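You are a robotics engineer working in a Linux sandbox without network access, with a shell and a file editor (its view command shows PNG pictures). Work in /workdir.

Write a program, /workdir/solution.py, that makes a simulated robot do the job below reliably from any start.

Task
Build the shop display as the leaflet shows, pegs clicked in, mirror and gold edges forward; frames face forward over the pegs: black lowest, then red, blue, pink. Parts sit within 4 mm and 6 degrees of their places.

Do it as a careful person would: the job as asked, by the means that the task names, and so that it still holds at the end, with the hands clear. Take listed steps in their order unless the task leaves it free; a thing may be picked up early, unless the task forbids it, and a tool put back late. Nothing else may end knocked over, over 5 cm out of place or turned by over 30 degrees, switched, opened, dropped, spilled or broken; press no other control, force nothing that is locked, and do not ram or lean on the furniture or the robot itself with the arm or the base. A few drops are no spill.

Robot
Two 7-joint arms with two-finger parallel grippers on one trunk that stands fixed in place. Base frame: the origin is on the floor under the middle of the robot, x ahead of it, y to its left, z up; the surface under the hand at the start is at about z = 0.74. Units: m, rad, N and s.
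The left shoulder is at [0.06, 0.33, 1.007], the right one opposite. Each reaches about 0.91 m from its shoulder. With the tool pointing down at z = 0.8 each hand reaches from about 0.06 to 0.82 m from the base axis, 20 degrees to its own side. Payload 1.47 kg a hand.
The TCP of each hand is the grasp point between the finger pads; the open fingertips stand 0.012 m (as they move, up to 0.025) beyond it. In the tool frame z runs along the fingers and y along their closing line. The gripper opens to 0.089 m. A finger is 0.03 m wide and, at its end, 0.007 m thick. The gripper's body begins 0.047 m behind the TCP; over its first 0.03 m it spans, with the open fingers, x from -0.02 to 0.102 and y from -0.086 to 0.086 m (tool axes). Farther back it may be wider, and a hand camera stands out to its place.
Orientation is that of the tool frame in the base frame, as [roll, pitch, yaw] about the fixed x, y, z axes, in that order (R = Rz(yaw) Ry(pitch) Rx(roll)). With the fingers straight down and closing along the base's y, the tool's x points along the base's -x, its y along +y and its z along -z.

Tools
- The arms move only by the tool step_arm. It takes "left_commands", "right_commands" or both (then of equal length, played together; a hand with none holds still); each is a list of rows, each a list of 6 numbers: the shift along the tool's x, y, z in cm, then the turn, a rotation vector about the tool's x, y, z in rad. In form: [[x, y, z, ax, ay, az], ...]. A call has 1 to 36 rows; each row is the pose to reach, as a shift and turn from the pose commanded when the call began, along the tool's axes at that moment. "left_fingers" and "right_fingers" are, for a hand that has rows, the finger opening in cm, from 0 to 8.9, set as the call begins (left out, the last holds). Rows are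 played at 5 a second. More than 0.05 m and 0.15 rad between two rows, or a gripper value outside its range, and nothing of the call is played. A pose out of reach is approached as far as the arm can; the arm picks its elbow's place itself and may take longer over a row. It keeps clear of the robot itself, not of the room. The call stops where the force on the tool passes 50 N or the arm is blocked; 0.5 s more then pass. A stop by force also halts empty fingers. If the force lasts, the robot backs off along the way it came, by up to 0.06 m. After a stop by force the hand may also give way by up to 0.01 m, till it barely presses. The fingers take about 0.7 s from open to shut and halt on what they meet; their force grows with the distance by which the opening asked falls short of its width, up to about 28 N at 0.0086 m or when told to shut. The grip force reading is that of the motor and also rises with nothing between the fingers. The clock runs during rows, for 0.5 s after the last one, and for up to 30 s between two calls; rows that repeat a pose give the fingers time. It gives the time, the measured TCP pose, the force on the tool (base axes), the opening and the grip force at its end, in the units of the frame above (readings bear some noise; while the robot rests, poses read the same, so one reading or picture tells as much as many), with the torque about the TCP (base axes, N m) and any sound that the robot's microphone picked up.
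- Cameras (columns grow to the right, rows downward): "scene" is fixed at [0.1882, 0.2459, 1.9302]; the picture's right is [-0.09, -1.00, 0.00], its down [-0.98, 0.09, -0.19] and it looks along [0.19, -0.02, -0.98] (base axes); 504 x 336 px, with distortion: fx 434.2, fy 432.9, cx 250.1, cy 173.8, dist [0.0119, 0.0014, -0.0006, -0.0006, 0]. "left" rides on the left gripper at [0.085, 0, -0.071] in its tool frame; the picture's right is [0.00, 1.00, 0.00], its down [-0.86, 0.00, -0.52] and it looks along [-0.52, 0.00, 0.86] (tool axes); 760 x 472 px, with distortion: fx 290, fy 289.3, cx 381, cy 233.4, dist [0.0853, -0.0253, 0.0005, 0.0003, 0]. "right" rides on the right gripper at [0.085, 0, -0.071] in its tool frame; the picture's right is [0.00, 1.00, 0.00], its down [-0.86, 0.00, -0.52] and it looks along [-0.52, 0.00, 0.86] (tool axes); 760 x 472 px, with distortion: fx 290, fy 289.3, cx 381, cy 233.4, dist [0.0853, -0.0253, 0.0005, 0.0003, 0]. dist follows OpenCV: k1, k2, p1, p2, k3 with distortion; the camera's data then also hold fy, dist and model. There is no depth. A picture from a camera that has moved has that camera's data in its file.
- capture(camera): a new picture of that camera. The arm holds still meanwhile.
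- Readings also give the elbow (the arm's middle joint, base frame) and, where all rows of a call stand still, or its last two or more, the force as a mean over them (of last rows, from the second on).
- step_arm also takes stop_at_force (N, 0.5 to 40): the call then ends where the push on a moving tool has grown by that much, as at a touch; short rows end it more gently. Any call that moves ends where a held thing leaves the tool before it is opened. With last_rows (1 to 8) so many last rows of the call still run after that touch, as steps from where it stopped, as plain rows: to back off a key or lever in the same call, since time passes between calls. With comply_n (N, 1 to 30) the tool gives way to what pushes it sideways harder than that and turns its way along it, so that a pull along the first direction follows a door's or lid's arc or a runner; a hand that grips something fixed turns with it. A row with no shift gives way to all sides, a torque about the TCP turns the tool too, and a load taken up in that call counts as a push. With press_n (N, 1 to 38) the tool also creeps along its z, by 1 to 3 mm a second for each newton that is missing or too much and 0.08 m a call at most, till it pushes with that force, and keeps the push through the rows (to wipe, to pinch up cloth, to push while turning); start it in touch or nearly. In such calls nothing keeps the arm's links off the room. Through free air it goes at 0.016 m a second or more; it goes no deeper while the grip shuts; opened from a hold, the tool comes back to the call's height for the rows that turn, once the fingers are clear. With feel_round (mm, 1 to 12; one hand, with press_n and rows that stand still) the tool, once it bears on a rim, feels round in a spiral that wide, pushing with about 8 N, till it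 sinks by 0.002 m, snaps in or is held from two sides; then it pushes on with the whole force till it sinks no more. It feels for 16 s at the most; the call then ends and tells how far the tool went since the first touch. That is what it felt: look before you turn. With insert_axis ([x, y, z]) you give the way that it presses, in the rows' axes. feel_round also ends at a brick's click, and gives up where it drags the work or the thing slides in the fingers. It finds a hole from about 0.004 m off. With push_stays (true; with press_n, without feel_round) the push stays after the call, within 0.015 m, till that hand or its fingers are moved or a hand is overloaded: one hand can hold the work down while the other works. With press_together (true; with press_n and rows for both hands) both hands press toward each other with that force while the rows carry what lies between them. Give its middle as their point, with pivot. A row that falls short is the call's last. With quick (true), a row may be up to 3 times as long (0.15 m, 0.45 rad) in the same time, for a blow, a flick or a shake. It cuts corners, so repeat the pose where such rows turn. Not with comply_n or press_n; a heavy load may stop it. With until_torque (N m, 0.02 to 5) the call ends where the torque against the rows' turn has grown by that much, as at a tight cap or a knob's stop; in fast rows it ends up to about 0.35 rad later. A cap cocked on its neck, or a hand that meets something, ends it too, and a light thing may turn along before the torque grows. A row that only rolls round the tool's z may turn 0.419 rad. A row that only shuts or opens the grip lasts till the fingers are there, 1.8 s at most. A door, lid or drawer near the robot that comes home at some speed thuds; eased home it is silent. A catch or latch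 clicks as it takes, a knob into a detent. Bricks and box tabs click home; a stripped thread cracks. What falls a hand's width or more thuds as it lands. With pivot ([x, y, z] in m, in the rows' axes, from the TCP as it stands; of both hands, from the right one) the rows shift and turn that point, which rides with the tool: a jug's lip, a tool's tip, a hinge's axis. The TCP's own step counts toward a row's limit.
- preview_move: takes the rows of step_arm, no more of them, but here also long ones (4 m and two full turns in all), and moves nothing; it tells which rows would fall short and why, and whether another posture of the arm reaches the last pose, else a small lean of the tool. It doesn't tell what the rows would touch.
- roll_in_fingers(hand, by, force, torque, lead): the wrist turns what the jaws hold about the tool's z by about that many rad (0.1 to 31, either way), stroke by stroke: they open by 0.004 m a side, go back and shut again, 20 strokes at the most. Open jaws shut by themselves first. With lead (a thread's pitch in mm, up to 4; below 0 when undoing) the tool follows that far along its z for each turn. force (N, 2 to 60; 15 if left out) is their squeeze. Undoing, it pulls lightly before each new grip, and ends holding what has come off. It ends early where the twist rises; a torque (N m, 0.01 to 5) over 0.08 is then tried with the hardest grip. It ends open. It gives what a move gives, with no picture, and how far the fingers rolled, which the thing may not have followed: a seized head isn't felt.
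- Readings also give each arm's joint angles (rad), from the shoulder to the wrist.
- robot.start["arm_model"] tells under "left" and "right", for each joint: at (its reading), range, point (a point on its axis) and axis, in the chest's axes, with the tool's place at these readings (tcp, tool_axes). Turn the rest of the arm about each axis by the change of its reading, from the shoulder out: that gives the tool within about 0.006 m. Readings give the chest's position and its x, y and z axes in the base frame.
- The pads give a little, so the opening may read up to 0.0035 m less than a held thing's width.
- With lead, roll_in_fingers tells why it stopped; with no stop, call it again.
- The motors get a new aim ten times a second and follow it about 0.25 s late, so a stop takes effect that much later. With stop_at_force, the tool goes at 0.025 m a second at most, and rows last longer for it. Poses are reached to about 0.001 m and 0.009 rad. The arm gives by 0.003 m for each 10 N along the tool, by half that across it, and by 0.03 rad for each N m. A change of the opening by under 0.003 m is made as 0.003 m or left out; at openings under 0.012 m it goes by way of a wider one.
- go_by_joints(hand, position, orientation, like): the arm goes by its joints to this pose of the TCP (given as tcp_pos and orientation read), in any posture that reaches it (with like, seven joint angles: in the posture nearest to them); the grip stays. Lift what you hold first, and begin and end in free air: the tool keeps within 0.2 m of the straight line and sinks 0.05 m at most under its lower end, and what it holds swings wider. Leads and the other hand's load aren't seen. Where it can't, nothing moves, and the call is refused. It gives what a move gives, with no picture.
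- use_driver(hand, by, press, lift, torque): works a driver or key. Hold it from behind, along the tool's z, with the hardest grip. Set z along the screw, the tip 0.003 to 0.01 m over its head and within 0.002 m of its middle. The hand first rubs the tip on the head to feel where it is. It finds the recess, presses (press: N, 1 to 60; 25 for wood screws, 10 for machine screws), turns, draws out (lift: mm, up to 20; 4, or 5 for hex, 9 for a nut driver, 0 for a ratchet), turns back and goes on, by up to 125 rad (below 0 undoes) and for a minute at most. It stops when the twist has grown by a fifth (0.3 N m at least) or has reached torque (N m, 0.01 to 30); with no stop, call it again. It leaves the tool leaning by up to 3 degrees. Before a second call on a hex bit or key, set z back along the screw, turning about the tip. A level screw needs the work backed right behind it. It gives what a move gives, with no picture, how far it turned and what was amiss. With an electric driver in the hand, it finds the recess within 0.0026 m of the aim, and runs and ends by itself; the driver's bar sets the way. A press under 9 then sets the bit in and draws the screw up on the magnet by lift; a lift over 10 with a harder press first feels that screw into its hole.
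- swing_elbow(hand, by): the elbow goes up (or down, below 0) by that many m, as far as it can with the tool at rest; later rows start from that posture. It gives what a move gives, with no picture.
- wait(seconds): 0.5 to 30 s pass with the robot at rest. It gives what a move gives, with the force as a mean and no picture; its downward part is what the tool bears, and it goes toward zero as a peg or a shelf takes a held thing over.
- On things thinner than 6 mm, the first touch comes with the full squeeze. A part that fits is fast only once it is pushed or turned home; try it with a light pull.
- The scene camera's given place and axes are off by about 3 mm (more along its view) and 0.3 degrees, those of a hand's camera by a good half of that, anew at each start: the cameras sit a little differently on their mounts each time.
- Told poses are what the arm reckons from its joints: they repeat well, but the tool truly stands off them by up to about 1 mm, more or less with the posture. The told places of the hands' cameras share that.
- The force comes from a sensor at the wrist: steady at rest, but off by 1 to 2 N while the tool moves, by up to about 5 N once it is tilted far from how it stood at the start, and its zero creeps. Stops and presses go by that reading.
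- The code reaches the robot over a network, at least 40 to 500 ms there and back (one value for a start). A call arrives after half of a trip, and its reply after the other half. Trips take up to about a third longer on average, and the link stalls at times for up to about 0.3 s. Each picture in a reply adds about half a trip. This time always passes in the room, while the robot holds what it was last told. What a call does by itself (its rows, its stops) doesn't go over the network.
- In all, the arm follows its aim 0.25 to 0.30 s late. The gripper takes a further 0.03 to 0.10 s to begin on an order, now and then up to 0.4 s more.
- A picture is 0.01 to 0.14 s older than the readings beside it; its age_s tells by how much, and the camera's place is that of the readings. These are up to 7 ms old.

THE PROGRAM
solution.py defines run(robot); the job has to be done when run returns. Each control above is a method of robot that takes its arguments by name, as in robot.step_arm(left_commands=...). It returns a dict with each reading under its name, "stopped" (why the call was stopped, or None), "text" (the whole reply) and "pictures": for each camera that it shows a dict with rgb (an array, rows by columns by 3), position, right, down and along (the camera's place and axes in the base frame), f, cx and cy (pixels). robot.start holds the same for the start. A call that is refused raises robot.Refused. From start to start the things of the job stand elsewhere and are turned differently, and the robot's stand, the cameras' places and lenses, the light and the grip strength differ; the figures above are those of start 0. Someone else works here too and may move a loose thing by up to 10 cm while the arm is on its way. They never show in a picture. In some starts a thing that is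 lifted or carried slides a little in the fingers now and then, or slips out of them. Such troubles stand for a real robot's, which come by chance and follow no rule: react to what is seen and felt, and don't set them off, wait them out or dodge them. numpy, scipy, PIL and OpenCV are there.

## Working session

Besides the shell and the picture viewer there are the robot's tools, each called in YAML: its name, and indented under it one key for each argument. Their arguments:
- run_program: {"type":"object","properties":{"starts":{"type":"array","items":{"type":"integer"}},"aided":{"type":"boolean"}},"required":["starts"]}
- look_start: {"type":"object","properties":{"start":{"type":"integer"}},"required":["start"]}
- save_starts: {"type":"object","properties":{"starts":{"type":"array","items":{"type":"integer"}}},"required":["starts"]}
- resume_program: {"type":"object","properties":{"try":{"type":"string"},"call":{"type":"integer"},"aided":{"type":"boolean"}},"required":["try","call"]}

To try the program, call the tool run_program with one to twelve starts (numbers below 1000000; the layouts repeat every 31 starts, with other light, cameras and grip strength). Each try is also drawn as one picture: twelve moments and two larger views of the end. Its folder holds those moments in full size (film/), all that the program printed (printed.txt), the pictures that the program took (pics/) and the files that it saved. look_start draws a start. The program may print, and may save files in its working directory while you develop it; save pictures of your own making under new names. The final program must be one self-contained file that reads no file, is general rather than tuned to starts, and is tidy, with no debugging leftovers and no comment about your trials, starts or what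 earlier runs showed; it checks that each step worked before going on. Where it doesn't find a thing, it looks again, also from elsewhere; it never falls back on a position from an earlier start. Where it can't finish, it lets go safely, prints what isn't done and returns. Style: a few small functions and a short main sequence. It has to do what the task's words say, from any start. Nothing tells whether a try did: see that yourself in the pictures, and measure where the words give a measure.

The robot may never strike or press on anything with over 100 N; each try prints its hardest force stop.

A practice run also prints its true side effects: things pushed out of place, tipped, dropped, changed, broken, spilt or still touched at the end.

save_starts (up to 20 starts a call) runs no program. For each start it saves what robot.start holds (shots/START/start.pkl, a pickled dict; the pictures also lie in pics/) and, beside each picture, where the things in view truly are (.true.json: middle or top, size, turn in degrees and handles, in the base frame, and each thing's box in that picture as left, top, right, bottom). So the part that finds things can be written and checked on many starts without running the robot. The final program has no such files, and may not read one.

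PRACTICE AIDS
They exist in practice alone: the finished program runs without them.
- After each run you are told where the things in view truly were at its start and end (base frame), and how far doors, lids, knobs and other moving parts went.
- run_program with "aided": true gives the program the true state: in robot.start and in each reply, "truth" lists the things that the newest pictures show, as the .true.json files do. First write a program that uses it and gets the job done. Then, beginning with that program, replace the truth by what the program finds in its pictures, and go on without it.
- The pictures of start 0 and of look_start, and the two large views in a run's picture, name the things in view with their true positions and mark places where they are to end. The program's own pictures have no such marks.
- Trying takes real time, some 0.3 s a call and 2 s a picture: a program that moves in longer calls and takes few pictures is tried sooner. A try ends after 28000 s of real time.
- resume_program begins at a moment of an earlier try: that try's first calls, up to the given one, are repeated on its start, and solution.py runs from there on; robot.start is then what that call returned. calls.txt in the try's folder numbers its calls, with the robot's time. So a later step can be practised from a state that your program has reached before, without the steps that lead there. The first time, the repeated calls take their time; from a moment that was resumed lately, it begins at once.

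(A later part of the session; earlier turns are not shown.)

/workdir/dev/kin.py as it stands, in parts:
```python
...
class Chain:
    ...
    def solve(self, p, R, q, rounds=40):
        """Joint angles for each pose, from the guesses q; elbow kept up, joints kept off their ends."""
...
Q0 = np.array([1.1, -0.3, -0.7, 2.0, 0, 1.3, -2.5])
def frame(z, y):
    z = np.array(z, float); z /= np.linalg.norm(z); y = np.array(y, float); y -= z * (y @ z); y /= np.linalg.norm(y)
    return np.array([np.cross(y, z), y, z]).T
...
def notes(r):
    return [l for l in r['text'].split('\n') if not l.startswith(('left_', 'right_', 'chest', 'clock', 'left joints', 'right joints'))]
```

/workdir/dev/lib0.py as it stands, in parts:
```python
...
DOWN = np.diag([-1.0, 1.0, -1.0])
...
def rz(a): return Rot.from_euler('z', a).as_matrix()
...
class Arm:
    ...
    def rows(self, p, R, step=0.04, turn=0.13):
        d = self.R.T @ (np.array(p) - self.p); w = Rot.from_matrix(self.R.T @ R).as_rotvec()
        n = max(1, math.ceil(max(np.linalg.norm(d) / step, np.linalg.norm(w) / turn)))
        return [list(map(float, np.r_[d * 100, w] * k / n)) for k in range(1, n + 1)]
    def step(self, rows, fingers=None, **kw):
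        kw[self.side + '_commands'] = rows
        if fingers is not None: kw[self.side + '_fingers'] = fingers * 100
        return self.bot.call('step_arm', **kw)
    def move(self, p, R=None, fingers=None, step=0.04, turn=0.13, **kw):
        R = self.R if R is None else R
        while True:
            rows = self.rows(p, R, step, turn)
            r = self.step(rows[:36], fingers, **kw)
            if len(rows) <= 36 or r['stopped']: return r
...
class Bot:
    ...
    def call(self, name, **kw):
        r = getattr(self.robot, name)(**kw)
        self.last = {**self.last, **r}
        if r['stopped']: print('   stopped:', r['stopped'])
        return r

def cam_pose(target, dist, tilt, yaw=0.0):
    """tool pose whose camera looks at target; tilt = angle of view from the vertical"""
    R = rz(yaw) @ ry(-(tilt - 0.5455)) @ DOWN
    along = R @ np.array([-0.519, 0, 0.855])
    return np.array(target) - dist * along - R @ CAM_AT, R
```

View /workdir/view/m1.png

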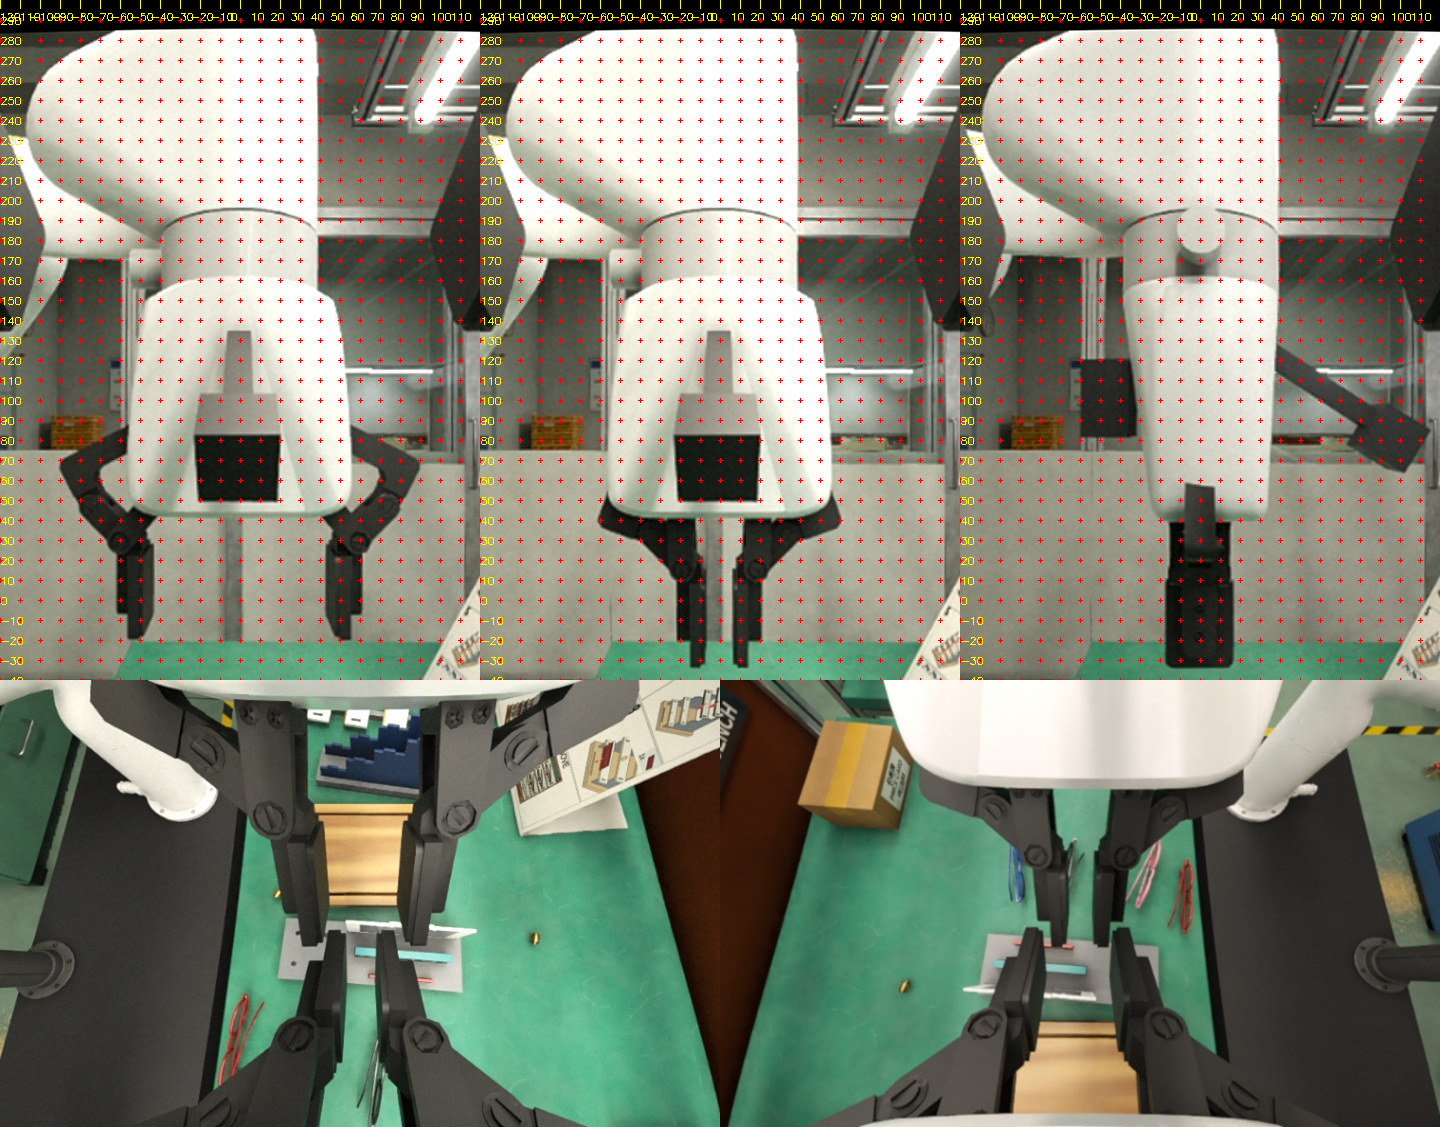

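run_program:
  starts: [0,2,4,6]

```text
start 0: the program ran to its end; ended at 13 s after 9 calls; force stops 0; side effects: none; picture: runs/008_start0/film.png
truly, at the start (base frame, m): display plinth middle [0.513, 0.2, 0.75], turned -90.0 degrees; stepped side panel middle [0.538, 0.402, 0.819], turned -8.0 degrees; stepped side panel middle [0.531, 0.354, 0.819], turned -8.0 degrees; display shelf middle [0.366, 0.632, 0.754], turned -109.0 degrees; display frame middle [0.491, -0.175, 0.763], turned 96.0 degrees; display shelf middle [0.439, 0.607, 0.754], turned -109.0 degrees; display frame middle [0.353, -0.188, 0.763], turned -91.0 degrees; display shelf middle [0.513, 0.581, 0.754], turned -109.0 degrees; display frame middle [0.54, -0.213, 0.763], turned -92.0 degrees; display shelf middle [0.587, 0.555, 0.754], turned -109.0 degrees; display frame middle [0.428, -0.124, 0.763], turned -114.0 degrees; mirror panel middle [0.545, 0.046, 0.8], turned 0.0 degrees; header sign middle [0.313, 0.024, 0.76], turned -99.0 degrees; name plate middle [0.545, -0.026, 0.763], turned 0.0 degrees; nose peg middle [0.312, -0.162, 0.746], turned 81.0 degrees; nose peg middle [0.344, 0.31, 0.746], turned -173.0 degrees
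truly, at the end (base frame, m): display plinth middle [0.513, 0.2, 0.75], turned -90.0 degrees; stepped side panel middle [0.538, 0.402, 0.819], turned -8.0 degrees; stepped side panel middle [0.531, 0.354, 0.819], turned -8.0 degrees; display shelf middle [0.366, 0.632, 0.754], turned -109.0 degrees; display frame middle [0.491, -0.175, 0.763], turned 96.0 degrees; display shelf middle [0.439, 0.607, 0.754], turned -109.0 degrees; display frame middle [0.353, -0.188, 0.763], turned -91.0 degrees; display shelf middle [0.513, 0.581, 0.754], turned -109.0 degrees; display frame middle [0.54, -0.213, 0.763], turned -92.0 degrees; display shelf middle [0.587, 0.555, 0.754], turned -109.0 degrees; display frame middle [0.428, -0.124, 0.763], turned -114.0 degrees; mirror panel middle [0.545, 0.046, 0.8], turned 0.0 degrees; header sign middle [0.313, 0.024, 0.76], turned -99.0 degrees; name plate middle [0.545, -0.026, 0.763], turned 0.0 degrees; nose peg middle [0.312, -0.162, 0.746], turned 81.0 degrees; nose peg middle [0.344, 0.31, 0.746], turned -173.0 degrees
06:53:54
move 3.4 robot 1.2; wait 14.5 robot 4.6; look 2.9 robot 0.0; look 2.3 robot 0.0; scene 1.4 robot 0.0; move 16.2 robot 5.0; look 1.8 robot 0.0; preview 0.5 robot 0.0; jump 8.9 robot 2.4; 06:54:46

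start 2: the program ran to its end; ended at 13 s after 9 calls; force stops 0; side effects: none; picture: runs/008_start2/film.png
truly, at the start (base frame, m): display plinth middle [0.463, 0.25, 0.75], turned -90.0 degrees; stepped side panel middle [0.448, 0.437, 0.819], turned 2.0 degrees; stepped side panel middle [0.449, 0.389, 0.819], turned 2.0 degrees; display shelf middle [0.406, 0.585, 0.754], turned -96.0 degrees; display frame middle [0.477, -0.208, 0.763], turned -108.0 degrees; display shelf middle [0.483, 0.577, 0.754], turned -96.0 degrees; display frame middle [0.3, -0.118, 0.763], turned -85.0 degrees; display shelf middle [0.561, 0.569, 0.754], turned -96.0 degrees; display frame middle [0.596, -0.13, 0.763], turned -66.0 degrees; display shelf middle [0.638, 0.561, 0.754], turned -96.0 degrees; display frame middle [0.379, -0.148, 0.763], turned -114.0 degrees; mirror panel middle [0.495, 0.096, 0.8], turned 0.0 degrees; header sign middle [0.739, 0.13, 0.76], turned 71.0 degrees; name plate middle [0.495, 0.024, 0.763], turned 0.0 degrees; nose peg middle [0.246, 0.258, 0.746], turned -136.0 degrees; nose peg middle [0.509, -0.017, 0.746], turned 66.0 degrees
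truly, at the end (base frame, m): display plinth middle [0.463, 0.25, 0.75], turned -90.0 degrees; stepped side panel middle [0.448, 0.437, 0.819], turned 2.0 degrees; stepped side panel middle [0.449, 0.389, 0.819], turned 2.0 degrees; display shelf middle [0.406, 0.585, 0.754], turned -96.0 degrees; display frame middle [0.477, -0.208, 0.763], turned -108.0 degrees; display shelf middle [0.483, 0.577, 0.754], turned -96.0 degrees; display frame middle [0.3, -0.118, 0.763], turned -85.0 degrees; display shelf middle [0.561, 0.569, 0.754], turned -96.0 degrees; display frame middle [0.596, -0.13, 0.763], turned -66.0 degrees; display shelf middle [0.638, 0.561, 0.754], turned -96.0 degrees; display frame middle [0.379, -0.148, 0.763], turned -114.0 degrees; mirror panel middle [0.495, 0.096, 0.8], turned 0.0 degrees; header sign middle [0.739, 0.13, 0.76], turned 71.0 degrees; name plate middle [0.495, 0.024, 0.763], turned 0.0 degrees; nose peg middle [0.246, 0.258, 0.746], turned -136.0 degrees; nose peg middle [0.509, -0.017, 0.746], turned 66.0 degrees
06:53:53
move 3.2 robot 1.2; wait 13.6 robot 4.6; look 2.6 robot 0.0; look 2.2 robot 0.0; scene 1.8 robot 0.0; move 15.9 robot 4.9; look 1.7 robot 0.0; preview 0.5 robot 0.0; jump 7.5 robot 2.1; 06:54:42

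start 4: the program ran to its end; ended at 15 s after 9 calls; force stops 0; side effects: none; picture: runs/008_start4/film.png
truly, at the start (base frame, m): display plinth middle [0.469, 0.239, 0.75], turned 91.0 degrees; stepped side panel middle [0.503, 0.449, 0.819], turned 8.0 degrees; stepped side panel middle [0.51, 0.401, 0.819], turned 8.0 degrees; display shelf middle [0.422, 0.619, 0.754], turned -97.0 degrees; display frame middle [0.525, -0.086, 0.763], turned -120.0 degrees; display shelf middle [0.499, 0.609, 0.754], turned -97.0 degrees; display frame middle [0.361, -0.105, 0.763], turned -93.0 degrees; display shelf middle [0.577, 0.6, 0.754], turned -97.0 degrees; display frame middle [0.669, -0.1, 0.763], turned -92.0 degrees; display shelf middle [0.654, 0.591, 0.754], turned -97.0 degrees; display frame middle [0.446, -0.125, 0.763], turned -89.0 degrees; mirror panel middle [0.564, 0.103, 0.8], turned 0.0 degrees; header sign middle [0.565, 0.067, 0.766], turned 0.0 degrees; name plate middle [0.565, 0.031, 0.763], turned 0.0 degrees; nose peg middle [0.319, -0.111, 0.746], turned -16.0 degrees; nose peg middle [0.31, 0.117, 0.746], turned 98.0 degrees
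truly, at the end (base frame, m): display plinth middle [0.469, 0.239, 0.75], turned 91.0 degrees; stepped side panel middle [0.503, 0.449, 0.819], turned 8.0 degrees; stepped side panel middle [0.51, 0.401, 0.819], turned 8.0 degrees; display shelf middle [0.422, 0.619, 0.754], turned -97.0 degrees; display frame middle [0.525, -0.086, 0.763], turned -120.0 degrees; display shelf middle [0.499, 0.609, 0.754], turned -97.0 degrees; display frame middle [0.361, -0.105, 0.763], turned -93.0 degrees; display shelf middle [0.577, 0.6, 0.754], turned -97.0 degrees; display frame middle [0.669, -0.1, 0.763], turned -92.0 degrees; display shelf middle [0.654, 0.591, 0.754], turned -97.0 degrees; display frame middle [0.446, -0.125, 0.763], turned -89.0 degrees; mirror panel middle [0.564, 0.103, 0.8], turned 0.0 degrees; header sign middle [0.565, 0.067, 0.766], turned 0.0 degrees; name plate middle [0.565, 0.031, 0.763], turned 0.0 degrees; nose peg middle [0.319, -0.111, 0.746], turned -16.0 degrees; nose peg middle [0.31, 0.117, 0.746], turned 98.0 degrees
06:53:54
move 3.7 robot 1.3; wait 15.5 robot 4.8; look 4.3 robot 0.0; look 2.9 robot 0.0; scene 2.5 robot 0.0; move 17.8 robot 6.1; look 2.3 robot 0.0; preview 2.2 robot 0.0; jump 9.1 robot 3.1; 06:54:54

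start 6: the program ran to its end; ended at 14 s after 9 calls; force stops 0; side effects: none; picture: runs/008_start6/film.png
truly, at the start (base frame, m): display plinth middle [0.413, 0.2, 0.75], turned -90.0 degrees; stepped side panel middle [0.441, 0.393, 0.819], turned -9.0 degrees; stepped side panel middle [0.433, 0.346, 0.819], turned -9.0 degrees; display shelf middle [0.325, 0.578, 0.754], turned -99.0 degrees; display frame middle [0.427, -0.15, 0.763], turned 81.0 degrees; display shelf middle [0.402, 0.565, 0.754], turned -99.0 degrees; display frame middle [0.215, -0.109, 0.763], turned -96.0 degrees; display shelf middle [0.479, 0.553, 0.754], turned -99.0 degrees; display frame middle [0.517, -0.16, 0.763], turned -81.0 degrees; display shelf middle [0.556, 0.54, 0.754], turned -99.0 degrees; display frame middle [0.278, -0.149, 0.763], turned -109.0 degrees; mirror panel middle [0.469, 0.053, 0.8], turned -4.0 degrees; header sign middle [0.466, 0.017, 0.766], turned -4.0 degrees; name plate middle [0.464, -0.019, 0.763], turned -4.0 degrees; nose peg middle [0.342, -0.249, 0.746], turned 117.0 degrees; nose peg middle [0.24, 0.274, 0.746], turned 63.0 degrees
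truly, at the end (base frame, m): display plinth middle [0.413, 0.2, 0.75], turned -90.0 degrees; stepped side panel middle [0.441, 0.393, 0.819], turned -9.0 degrees; stepped side panel middle [0.433, 0.346, 0.819], turned -9.0 degrees; display shelf middle [0.325, 0.578, 0.754], turned -99.0 degrees; display frame middle [0.427, -0.15, 0.763], turned 81.0 degrees; display shelf middle [0.402, 0.565, 0.754], turned -99.0 degrees; display frame middle [0.215, -0.109, 0.763], turned -96.0 degrees; display shelf middle [0.479, 0.553, 0.754], turned -99.0 degrees; display frame middle [0.517, -0.16, 0.763], turned -81.0 degrees; display shelf middle [0.556, 0.54, 0.754], turned -99.0 degrees; display frame middle [0.278, -0.149, 0.763], turned -109.0 degrees; mirror panel middle [0.469, 0.053, 0.8], turned -4.0 degrees; header sign middle [0.466, 0.017, 0.766], turned -4.0 degrees; name plate middle [0.464, -0.019, 0.763], turned -4.0 degrees; nose peg middle [0.342, -0.249, 0.746], turned 117.0 degrees; nose peg middle [0.24, 0.274, 0.746], turned 63.0 degrees
06:53:52
move 3.5 robot 1.2; wait 13.7 robot 4.7; look 2.7 robot 0.0; look 2.9 robot 0.0; scene 2.1 robot 0.0; move 16.6 robot 5.4; look 1.9 robot 0.0; preview 0.9 robot 0.0; jump 9.4 robot 2.6; 06:54:46
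```

```bash
tail -25 /tmp/load.txt
```

```text
0.18 0.07 0.02 1/127 1652
%CPU   RSS CMD
 0.3 12532 /process_api --firecracker-init --addr 0.0.0.0:2024 --max-ws-buffer-size 32768 --block-lo
 0.3     0 [kdamond.0]
0.13 0.06 0.02 1/144 1690
%CPU   RSS CMD
0.09 0.06 0.02 1/144 1695
%CPU   RSS CMD
0.20 0.08 0.03 2/144 1700
%CPU   RSS CMD
0.20 0.09 0.03 2/130 1732
%CPU   RSS CMD
 0.4 16628 /process_api --firecracker-init --addr 0.0.0.0:2024 --max-ws-buffer-size 32768 --block-lo
 0.3     0 [kdamond.0]
```

```bash
cd /workdir
cat > dev/t5.py <<'E'
LOG = open('log.txt', 'w')
def log(*a): print(*a, file=LOG, flush=True)
np.set_printoptions(precision=4, suppress=True, linewidth=160)
def tipz(w):
    s = (w / 2 - 0.009) / 0.055
    return -0.03 + 0.055 * math.sqrt(1 - s * s)
def jump(A, p, R):
    c = Chain(A.bot.robot.start, A.side)
    q, e = c.solve(np.array([p], float), np.array([R]), [Q0])
    r = A.bot.call('go_by_joints', hand=A.side, position=list(map(float, p)), orientation=list(map(float, Rot.from_matrix(R).as_euler('xyz'))), like=list(map(float, q[0])))
    log('jump', A.side, np.round(q[0], 2), e, notes(r))
def mv(A, p, R=None, tag='', **kw):
    r = A.move(p, R, **kw)
    log(tag, A.side, f"t={r['clock']:.1f}", 'err', np.round((A.p - p) * 1000, 1), 'F', A.force, 'M', r[A.side + '_moment'], 'w', A.width, 'q', np.round(A.q, 2), r['stopped'], notes(r))
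    return r
def grip(A, w, n=3):
    r = A.grip(w, n); log('grip', A.side, w, A.width, r[A.side + '_gripper_force'], A.force, notes(r))
def look(A, name=None):
    r = A.bot.call('capture', camera=A.side)
    log('look', A.side, A.p, [(t['centre'], t['yaw'], t['tilt']) for t in r['truth'] if name and name in t['name']])
    return r
def find(b, name): return [t for t in b.T if name in t['name']]
def axes(t):
    a = math.radians(t['yaw']); return np.array(t['centre']), np.array([math.cos(a), math.sin(a), 0]), np.array([-math.sin(a), math.cos(a), 0])
UP = np.array([0, 0, 1.0])
def tool(z, y, cam):
    R = frame(z, y)
    return R if R[:, 0] @ cam > 0 else R @ rz(math.pi)
def survey(b):
    for x, yl, yr in [(0.30, 0.22, -0.32), (0.30, 0.58, -0.02), (0.56, 0.55, -0.02), (0.56, 0.2, -0.32)]:
        Rl, Rr = rz(0.2) @ DOWN, rz(-0.1) @ DOWN
        a, c = b.left.rows([x, yl, 1.1], Rl), b.right.rows([x, yr, 1.1], Rr)
        n = max(len(a), len(c)); a += [a[-1]] * (n - len(a)); c += [c[-1]] * (n - len(c))
        r = b.call('step_arm', left_commands=a, right_commands=c); log('survey', b.left.q, b.right.q, notes(r))
        look(b.left); look(b.right)
    a, c = b.left.rows([0.35, 0.5, 1.12], Rl), b.right.rows([0.35, -0.4, 1.12], Rr)
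    n = max(len(a), len(c)); a += [a[-1]] * (n - len(a)); c += [c[-1]] * (n - len(c))
    b.call('step_arm', left_commands=a, right_commands=c)
def over(A, p, R, fingers=None):
    s = np.array([0.06, 0.33 if A.side == 'left' else -0.33]); d = p[:2] - s
    jump(A, [*(s + d * min(1, 0.58 / np.linalg.norm(d))), 1.05], R)
def pick(A, tip, R, w, opening, name, back=0.05):
    p = tip - R[:, 2] * tipz(w)
    over(A, p, R); mv(A, p - R[:, 2] * (back + 0.06), R, fingers=opening); look(A, name)
    mv(A, p - R[:, 2] * back, R); look(A, name); mv(A, p, R, 'at', step=0.015); grip(A, 0.0); look(A, name)
    return p
def hook(b, A, tip, pull, tilt, dist, name, w=0.07):
    R = tool(-pull * math.sin(tilt) - UP * math.cos(tilt), np.cross(UP, pull), pull)
    p = tip - R[:, 2] * tipz(w)
    over(A, p, R); mv(A, p + UP * 0.06 + pull * 0.02, R, fingers=w); look(A, name); mv(A, p, R, 'hook', step=0.02)
    for k in range(1, 4): mv(A, p + pull * dist * k / 3, R, 'pull', step=0.006)
    look(A, name); mv(A, A.p + UP * 0.06 - pull * 0.005, R); look(A, name)
def plinth_drag(b):
    c, a, n = axes(find(b, 'plinth')[0])
    hook(b, b.left, c + n * 0.145 + UP * 0.003, -n, math.radians(28), 0.085, 'plinth')
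def shelf_drag(b):
    S = sorted(find(b, 'shelf'), key=lambda t: t['centre'][0]); c, a, n = axes(S[-1])
    hook(b, b.left, c + n * 0.038 + UP * 0.0, -n, math.radians(42), 0.045, 'shelf', 0.04)
def lean(b, A, t, name, tilt, w, h):
    c, a, n = axes(t); s = np.array([0.06, 0.33 if A.side == 'left' else -0.33, 0.76])
    if n @ (c - s) < 0: n = -n
    z = n * math.sin(tilt) - UP * math.cos(tilt); R = tool(z, np.cross(a, z), np.cross(UP, n))
    c[2] = h
    p = pick(A, c, R, w, 0.04, name)
    mv(A, p + UP * 0.03 - n * 0.03, R); look(A, name)
    Rv = Rot.from_rotvec(np.cross(z, -UP) / math.sin(tilt) * tilt).as_matrix() @ R
    q = np.array([0.42, 0.0, 1.0]); mv(A, p + UP * 0.2 - n * 0.2, R); mv(A, q, Rv); look(A, name)
    O = b.left if A is b.right else b.right
    jump(O, *cam_pose(q - UP * 0.03, 0.25, 1.1, -1.3 if O is b.left else 1.3)); look(O, name)
def frames(b):
    t = min(find(b, 'frame'), key=lambda t: abs(t['centre'][0] - 0.52)); A = b.right
    for u, tilt, h in [(0, 0, 0.765), (0.035, 0, 0.765), (-0.035, 0, 0.765), (0.04, 0.8, 0.768)]:
        c, a, n = axes(t); c = c + a * u; c[2] = h
        R = tool(-UP * math.cos(tilt) - a * math.sin(tilt), n, -a if not tilt else UP)
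        p = pick(A, c, R, 0.016, 0.05, 'frame', 0.04)
        mv(A, p + UP * 0.04, R); look(A, 'frame'); mv(A, p + UP * 0.001, R, step=0.015); grip(A, 0.04); mv(A, p + UP * 0.07, R)
        t = min((x for x in look(A, 'frame')['truth'] if 'frame' in x['name']), key=lambda x: np.linalg.norm(np.array(x['centre']) - t['centre']))
        mv(A, [*p[:2], 1.02], R)
def peg(b):
    L, A = b.left, b.right
    t = min(find(b, 'peg'), key=lambda t: t['centre'][1]); c, a, n = axes(t)
    R = tool(-UP, n, a); over(A, c, R); mv(A, c + UP * 0.07 + a * 0.03, R, fingers=0.03)
    pic = look(A, 'peg')['pictures']['right']
    c[2] = 0.742
    p = pick(A, c - a * 0.0155, R, 0.013, 0.03, 'peg', 0.03); mv(A, [*p[:2], 1.05], R); look(A, 'peg')
    m = np.array([0.42, 0.0, 1.05]); RR = tool([0, 1, -1], [1, 0, 0], UP); RL = tool([0, -1, -1], [1, 0, 0], -UP)
    jump(A, m - RR[:, 2] * (tipz(0.013) - 0.0045) - RR[:, 0] * 0.015, RR); mv(A, m - RR[:, 2] * (tipz(0.013) - 0.0045) - RR[:, 0] * 0.015, RR); look(A, 'peg')
    jump(L, m - RL[:, 2] * 0.09, RL); mv(L, m - RL[:, 2] * 0.05, RL, fingers=0.025); look(L, 'peg')
    mv(L, m - RL[:, 2] * (tipz(0.013) + 0.002), RL, 'take', step=0.008); look(L, 'peg'); look(A, 'peg'); grip(L, 0); log(A.force); grip(A, 0.03)
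    mv(L, m - RL[:, 2] * 0.06, RL); look(L, 'peg'); look(A, 'peg')
    s = sorted(find(b, 'shelf'), key=lambda t: t['centre'][0])[1]; c, a, n = axes(s); h = c - n * 0.011; h[2] = 0.757
    R = rz(0.8) @ DOWN; over(L, h, R); mv(L, h + UP * 0.06, R); mv(L, h + UP * (tipz(0.013) + 0.018), R); look(L, 'peg')
    r = L.step([[0.0] * 6] * 10, press_n=30, feel_round=4); log('feel', L.p - h, L.force, notes(r)); look(L, 'peg')
    grip(L, 0.025); mv(L, h + UP * 0.05, R, fingers=None); grip(L, 0); look(L, 'peg')
    mv(L, h + UP * 0.03, R, 'press', step=0.002, stop_at_force=35); mv(L, h + UP * 0.07, R); look(L, 'peg')
def insert(A, p, R, name, h=0.02, opening=0.02):
    over(A, p, R); mv(A, p + UP * (h + 0.07), R); look(A, name); mv(A, p + UP * h, R); mv(A, p + UP * h, R); look(A, name)
    mv(A, p - UP * 0.004, R, 'insert', step=0.002, stop_at_force=8)
    if A.p[2] > p[2] + 0.003:
        r = A.step([[0.0] * 6] * 5, press_n=12, feel_round=4); log('feel', A.p - p, A.force, notes(r))
    look(A, name); grip(A, opening); mv(A, p + UP * 0.08, R); look(A, name); mv(A, p * [1, 1, 0] + UP * 1.04, R)
def build(b):
    L = b.left; c0, ay, ax = axes(find(b, 'plinth')[0])
    for t, s in zip(sorted(find(b, 'side'), key=lambda t: t['centre'][1]), (1, -1)):
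        c, a, n = axes(t); R = tool(-UP, n, -a)
        p = pick(L, c + a * 0.018 + UP * 0.0, R, 0.005, 0.02, 'side'); mv(L, [*p[:2], 1.04], R)
        insert(L, c0 + ax * 0.028 + ay * s * 0.078 + UP * (p[2] - 0.75 + 0.002), tool(-UP, ay, -ax), 'side')
    for k, t in enumerate(sorted(find(b, 'shelf'), key=lambda t: t['centre'][0])[:2]):
        c, a, n = axes(t); R = tool(-UP, n, a)
        p = pick(L, c - UP * 0.008, R, 0.048, 0.064, 'shelf', 0.03); mv(L, [*p[:2], 1.04], R)
        insert(L, c0 + ax * (-0.076 + 0.05 * k) + UP * (p[2] - 0.75 - 0.752 + 0.780 + 0.028 * k), tool(-UP, ax, ay), 'shelf', 0.012, 0.06)
def signs(b):
    L = b.left; c0, ay, ax = axes(find(b, 'plinth')[0])
    c, a, n = axes(find(b, 'mirror')[0]); R = tool(-UP, n, -a)
    p = pick(L, c + UP * 0.03, R, 0.004, 0.02, 'mirror'); mv(L, p + UP * 0.05, R); look(L, 'mirror'); insert(L, p, R, 'mirror')
    h, a, n = axes(find(b, 'header')[0]); R = tool(-UP, n, -a)
    A = b.right; mv(L, [0.3, 0.5, 1.1])
    h[2] = 0.779
    p = pick(A, h, R, 0.012, 0.024, 'header'); mv(A, [*p[:2], 1.04], R)
def plate(b):
    A = b.left; c0, ay, ax = axes(find(b, 'plinth')[0])
    c, a, n = axes(find(b, 'plate')[0]); R = tool(-UP, n, a)
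    p = pick(A, c + UP * 0.002, R, 0.004, 0.02, 'plate'); mv(A, [*p[:2], 1.04], R)
    insert(A, c0 - ax * 0.116 + UP * (p[2] - 0.75), tool(-UP, ax, ay), 'plate')
    h, a, n = axes(find(b, 'header')[0]); R = tool(-UP, n, -a); h[2] -= 0.002
    p = pick(A, h, R, 0.012, 0.03, 'header'); mv(A, [*p[:2], 1.04], R)
    c, a, n = axes(find(b, 'mirror')[0])
    insert(A, np.array([c[0], c[1], p[2] - 0.74 + 0.844]), tool(-UP, n, -a), 'header', 0.018, 0.03)
def closeups(b):
    for t in find(b, 'peg') + find(b, 'header') + find(b, 'frame')[:3]:
        c = np.array(t['centre']); A = b.right if np.hypot(c[0] - 0.06, c[1] + 0.33) < 0.72 else b.left
        R = rz(0.2 if A is b.left else -0.2) @ DOWN; p = np.array([min(c[0] + 0.02, 0.66), c[1], 0.93])
        mv(A, [*A.p[:2], 1.0], R); mv(A, [*p[:2], 1.0], R); mv(A, p, R); look(A)
        mv(A, [0.35, 0.4 if A is b.left else -0.35, 1.05], R)
def run(robot):
    b = Bot(robot); b.T = robot.start['truth']; s = int(os.getcwd().split('start')[-1]) % 31
    survey(b)
    far = lambda: max(find(b, 'frame'), key=lambda t: t['centre'][0])
    {1: plinth_drag, 6: frames, 9: peg, 11: peg, 2: build, 25: build, 17: plate, 15: shelf_drag,
     10: lambda b: lean(b, b.right, find(b, 'header')[0], 'header', math.radians(50), 0.012, 0.765),
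     3: lambda b: lean(b, b.right, far(), 'frame', math.radians(40), 0.016, 0.765),
     27: lambda b: lean(b, b.right, find(b, 'header')[0], 'header', math.radians(28), 0.012, 0.76)}.get(s, closeups)(b)
E
cat dev/lib0.py dev/kin.py dev/t5.py > solution.py; sed -i "s/        if r\['stopped'\]: print.*//" solution.py; python3 -c "import ast;ast.parse(open('solution.py').read())"
```

```text
(no output)
```

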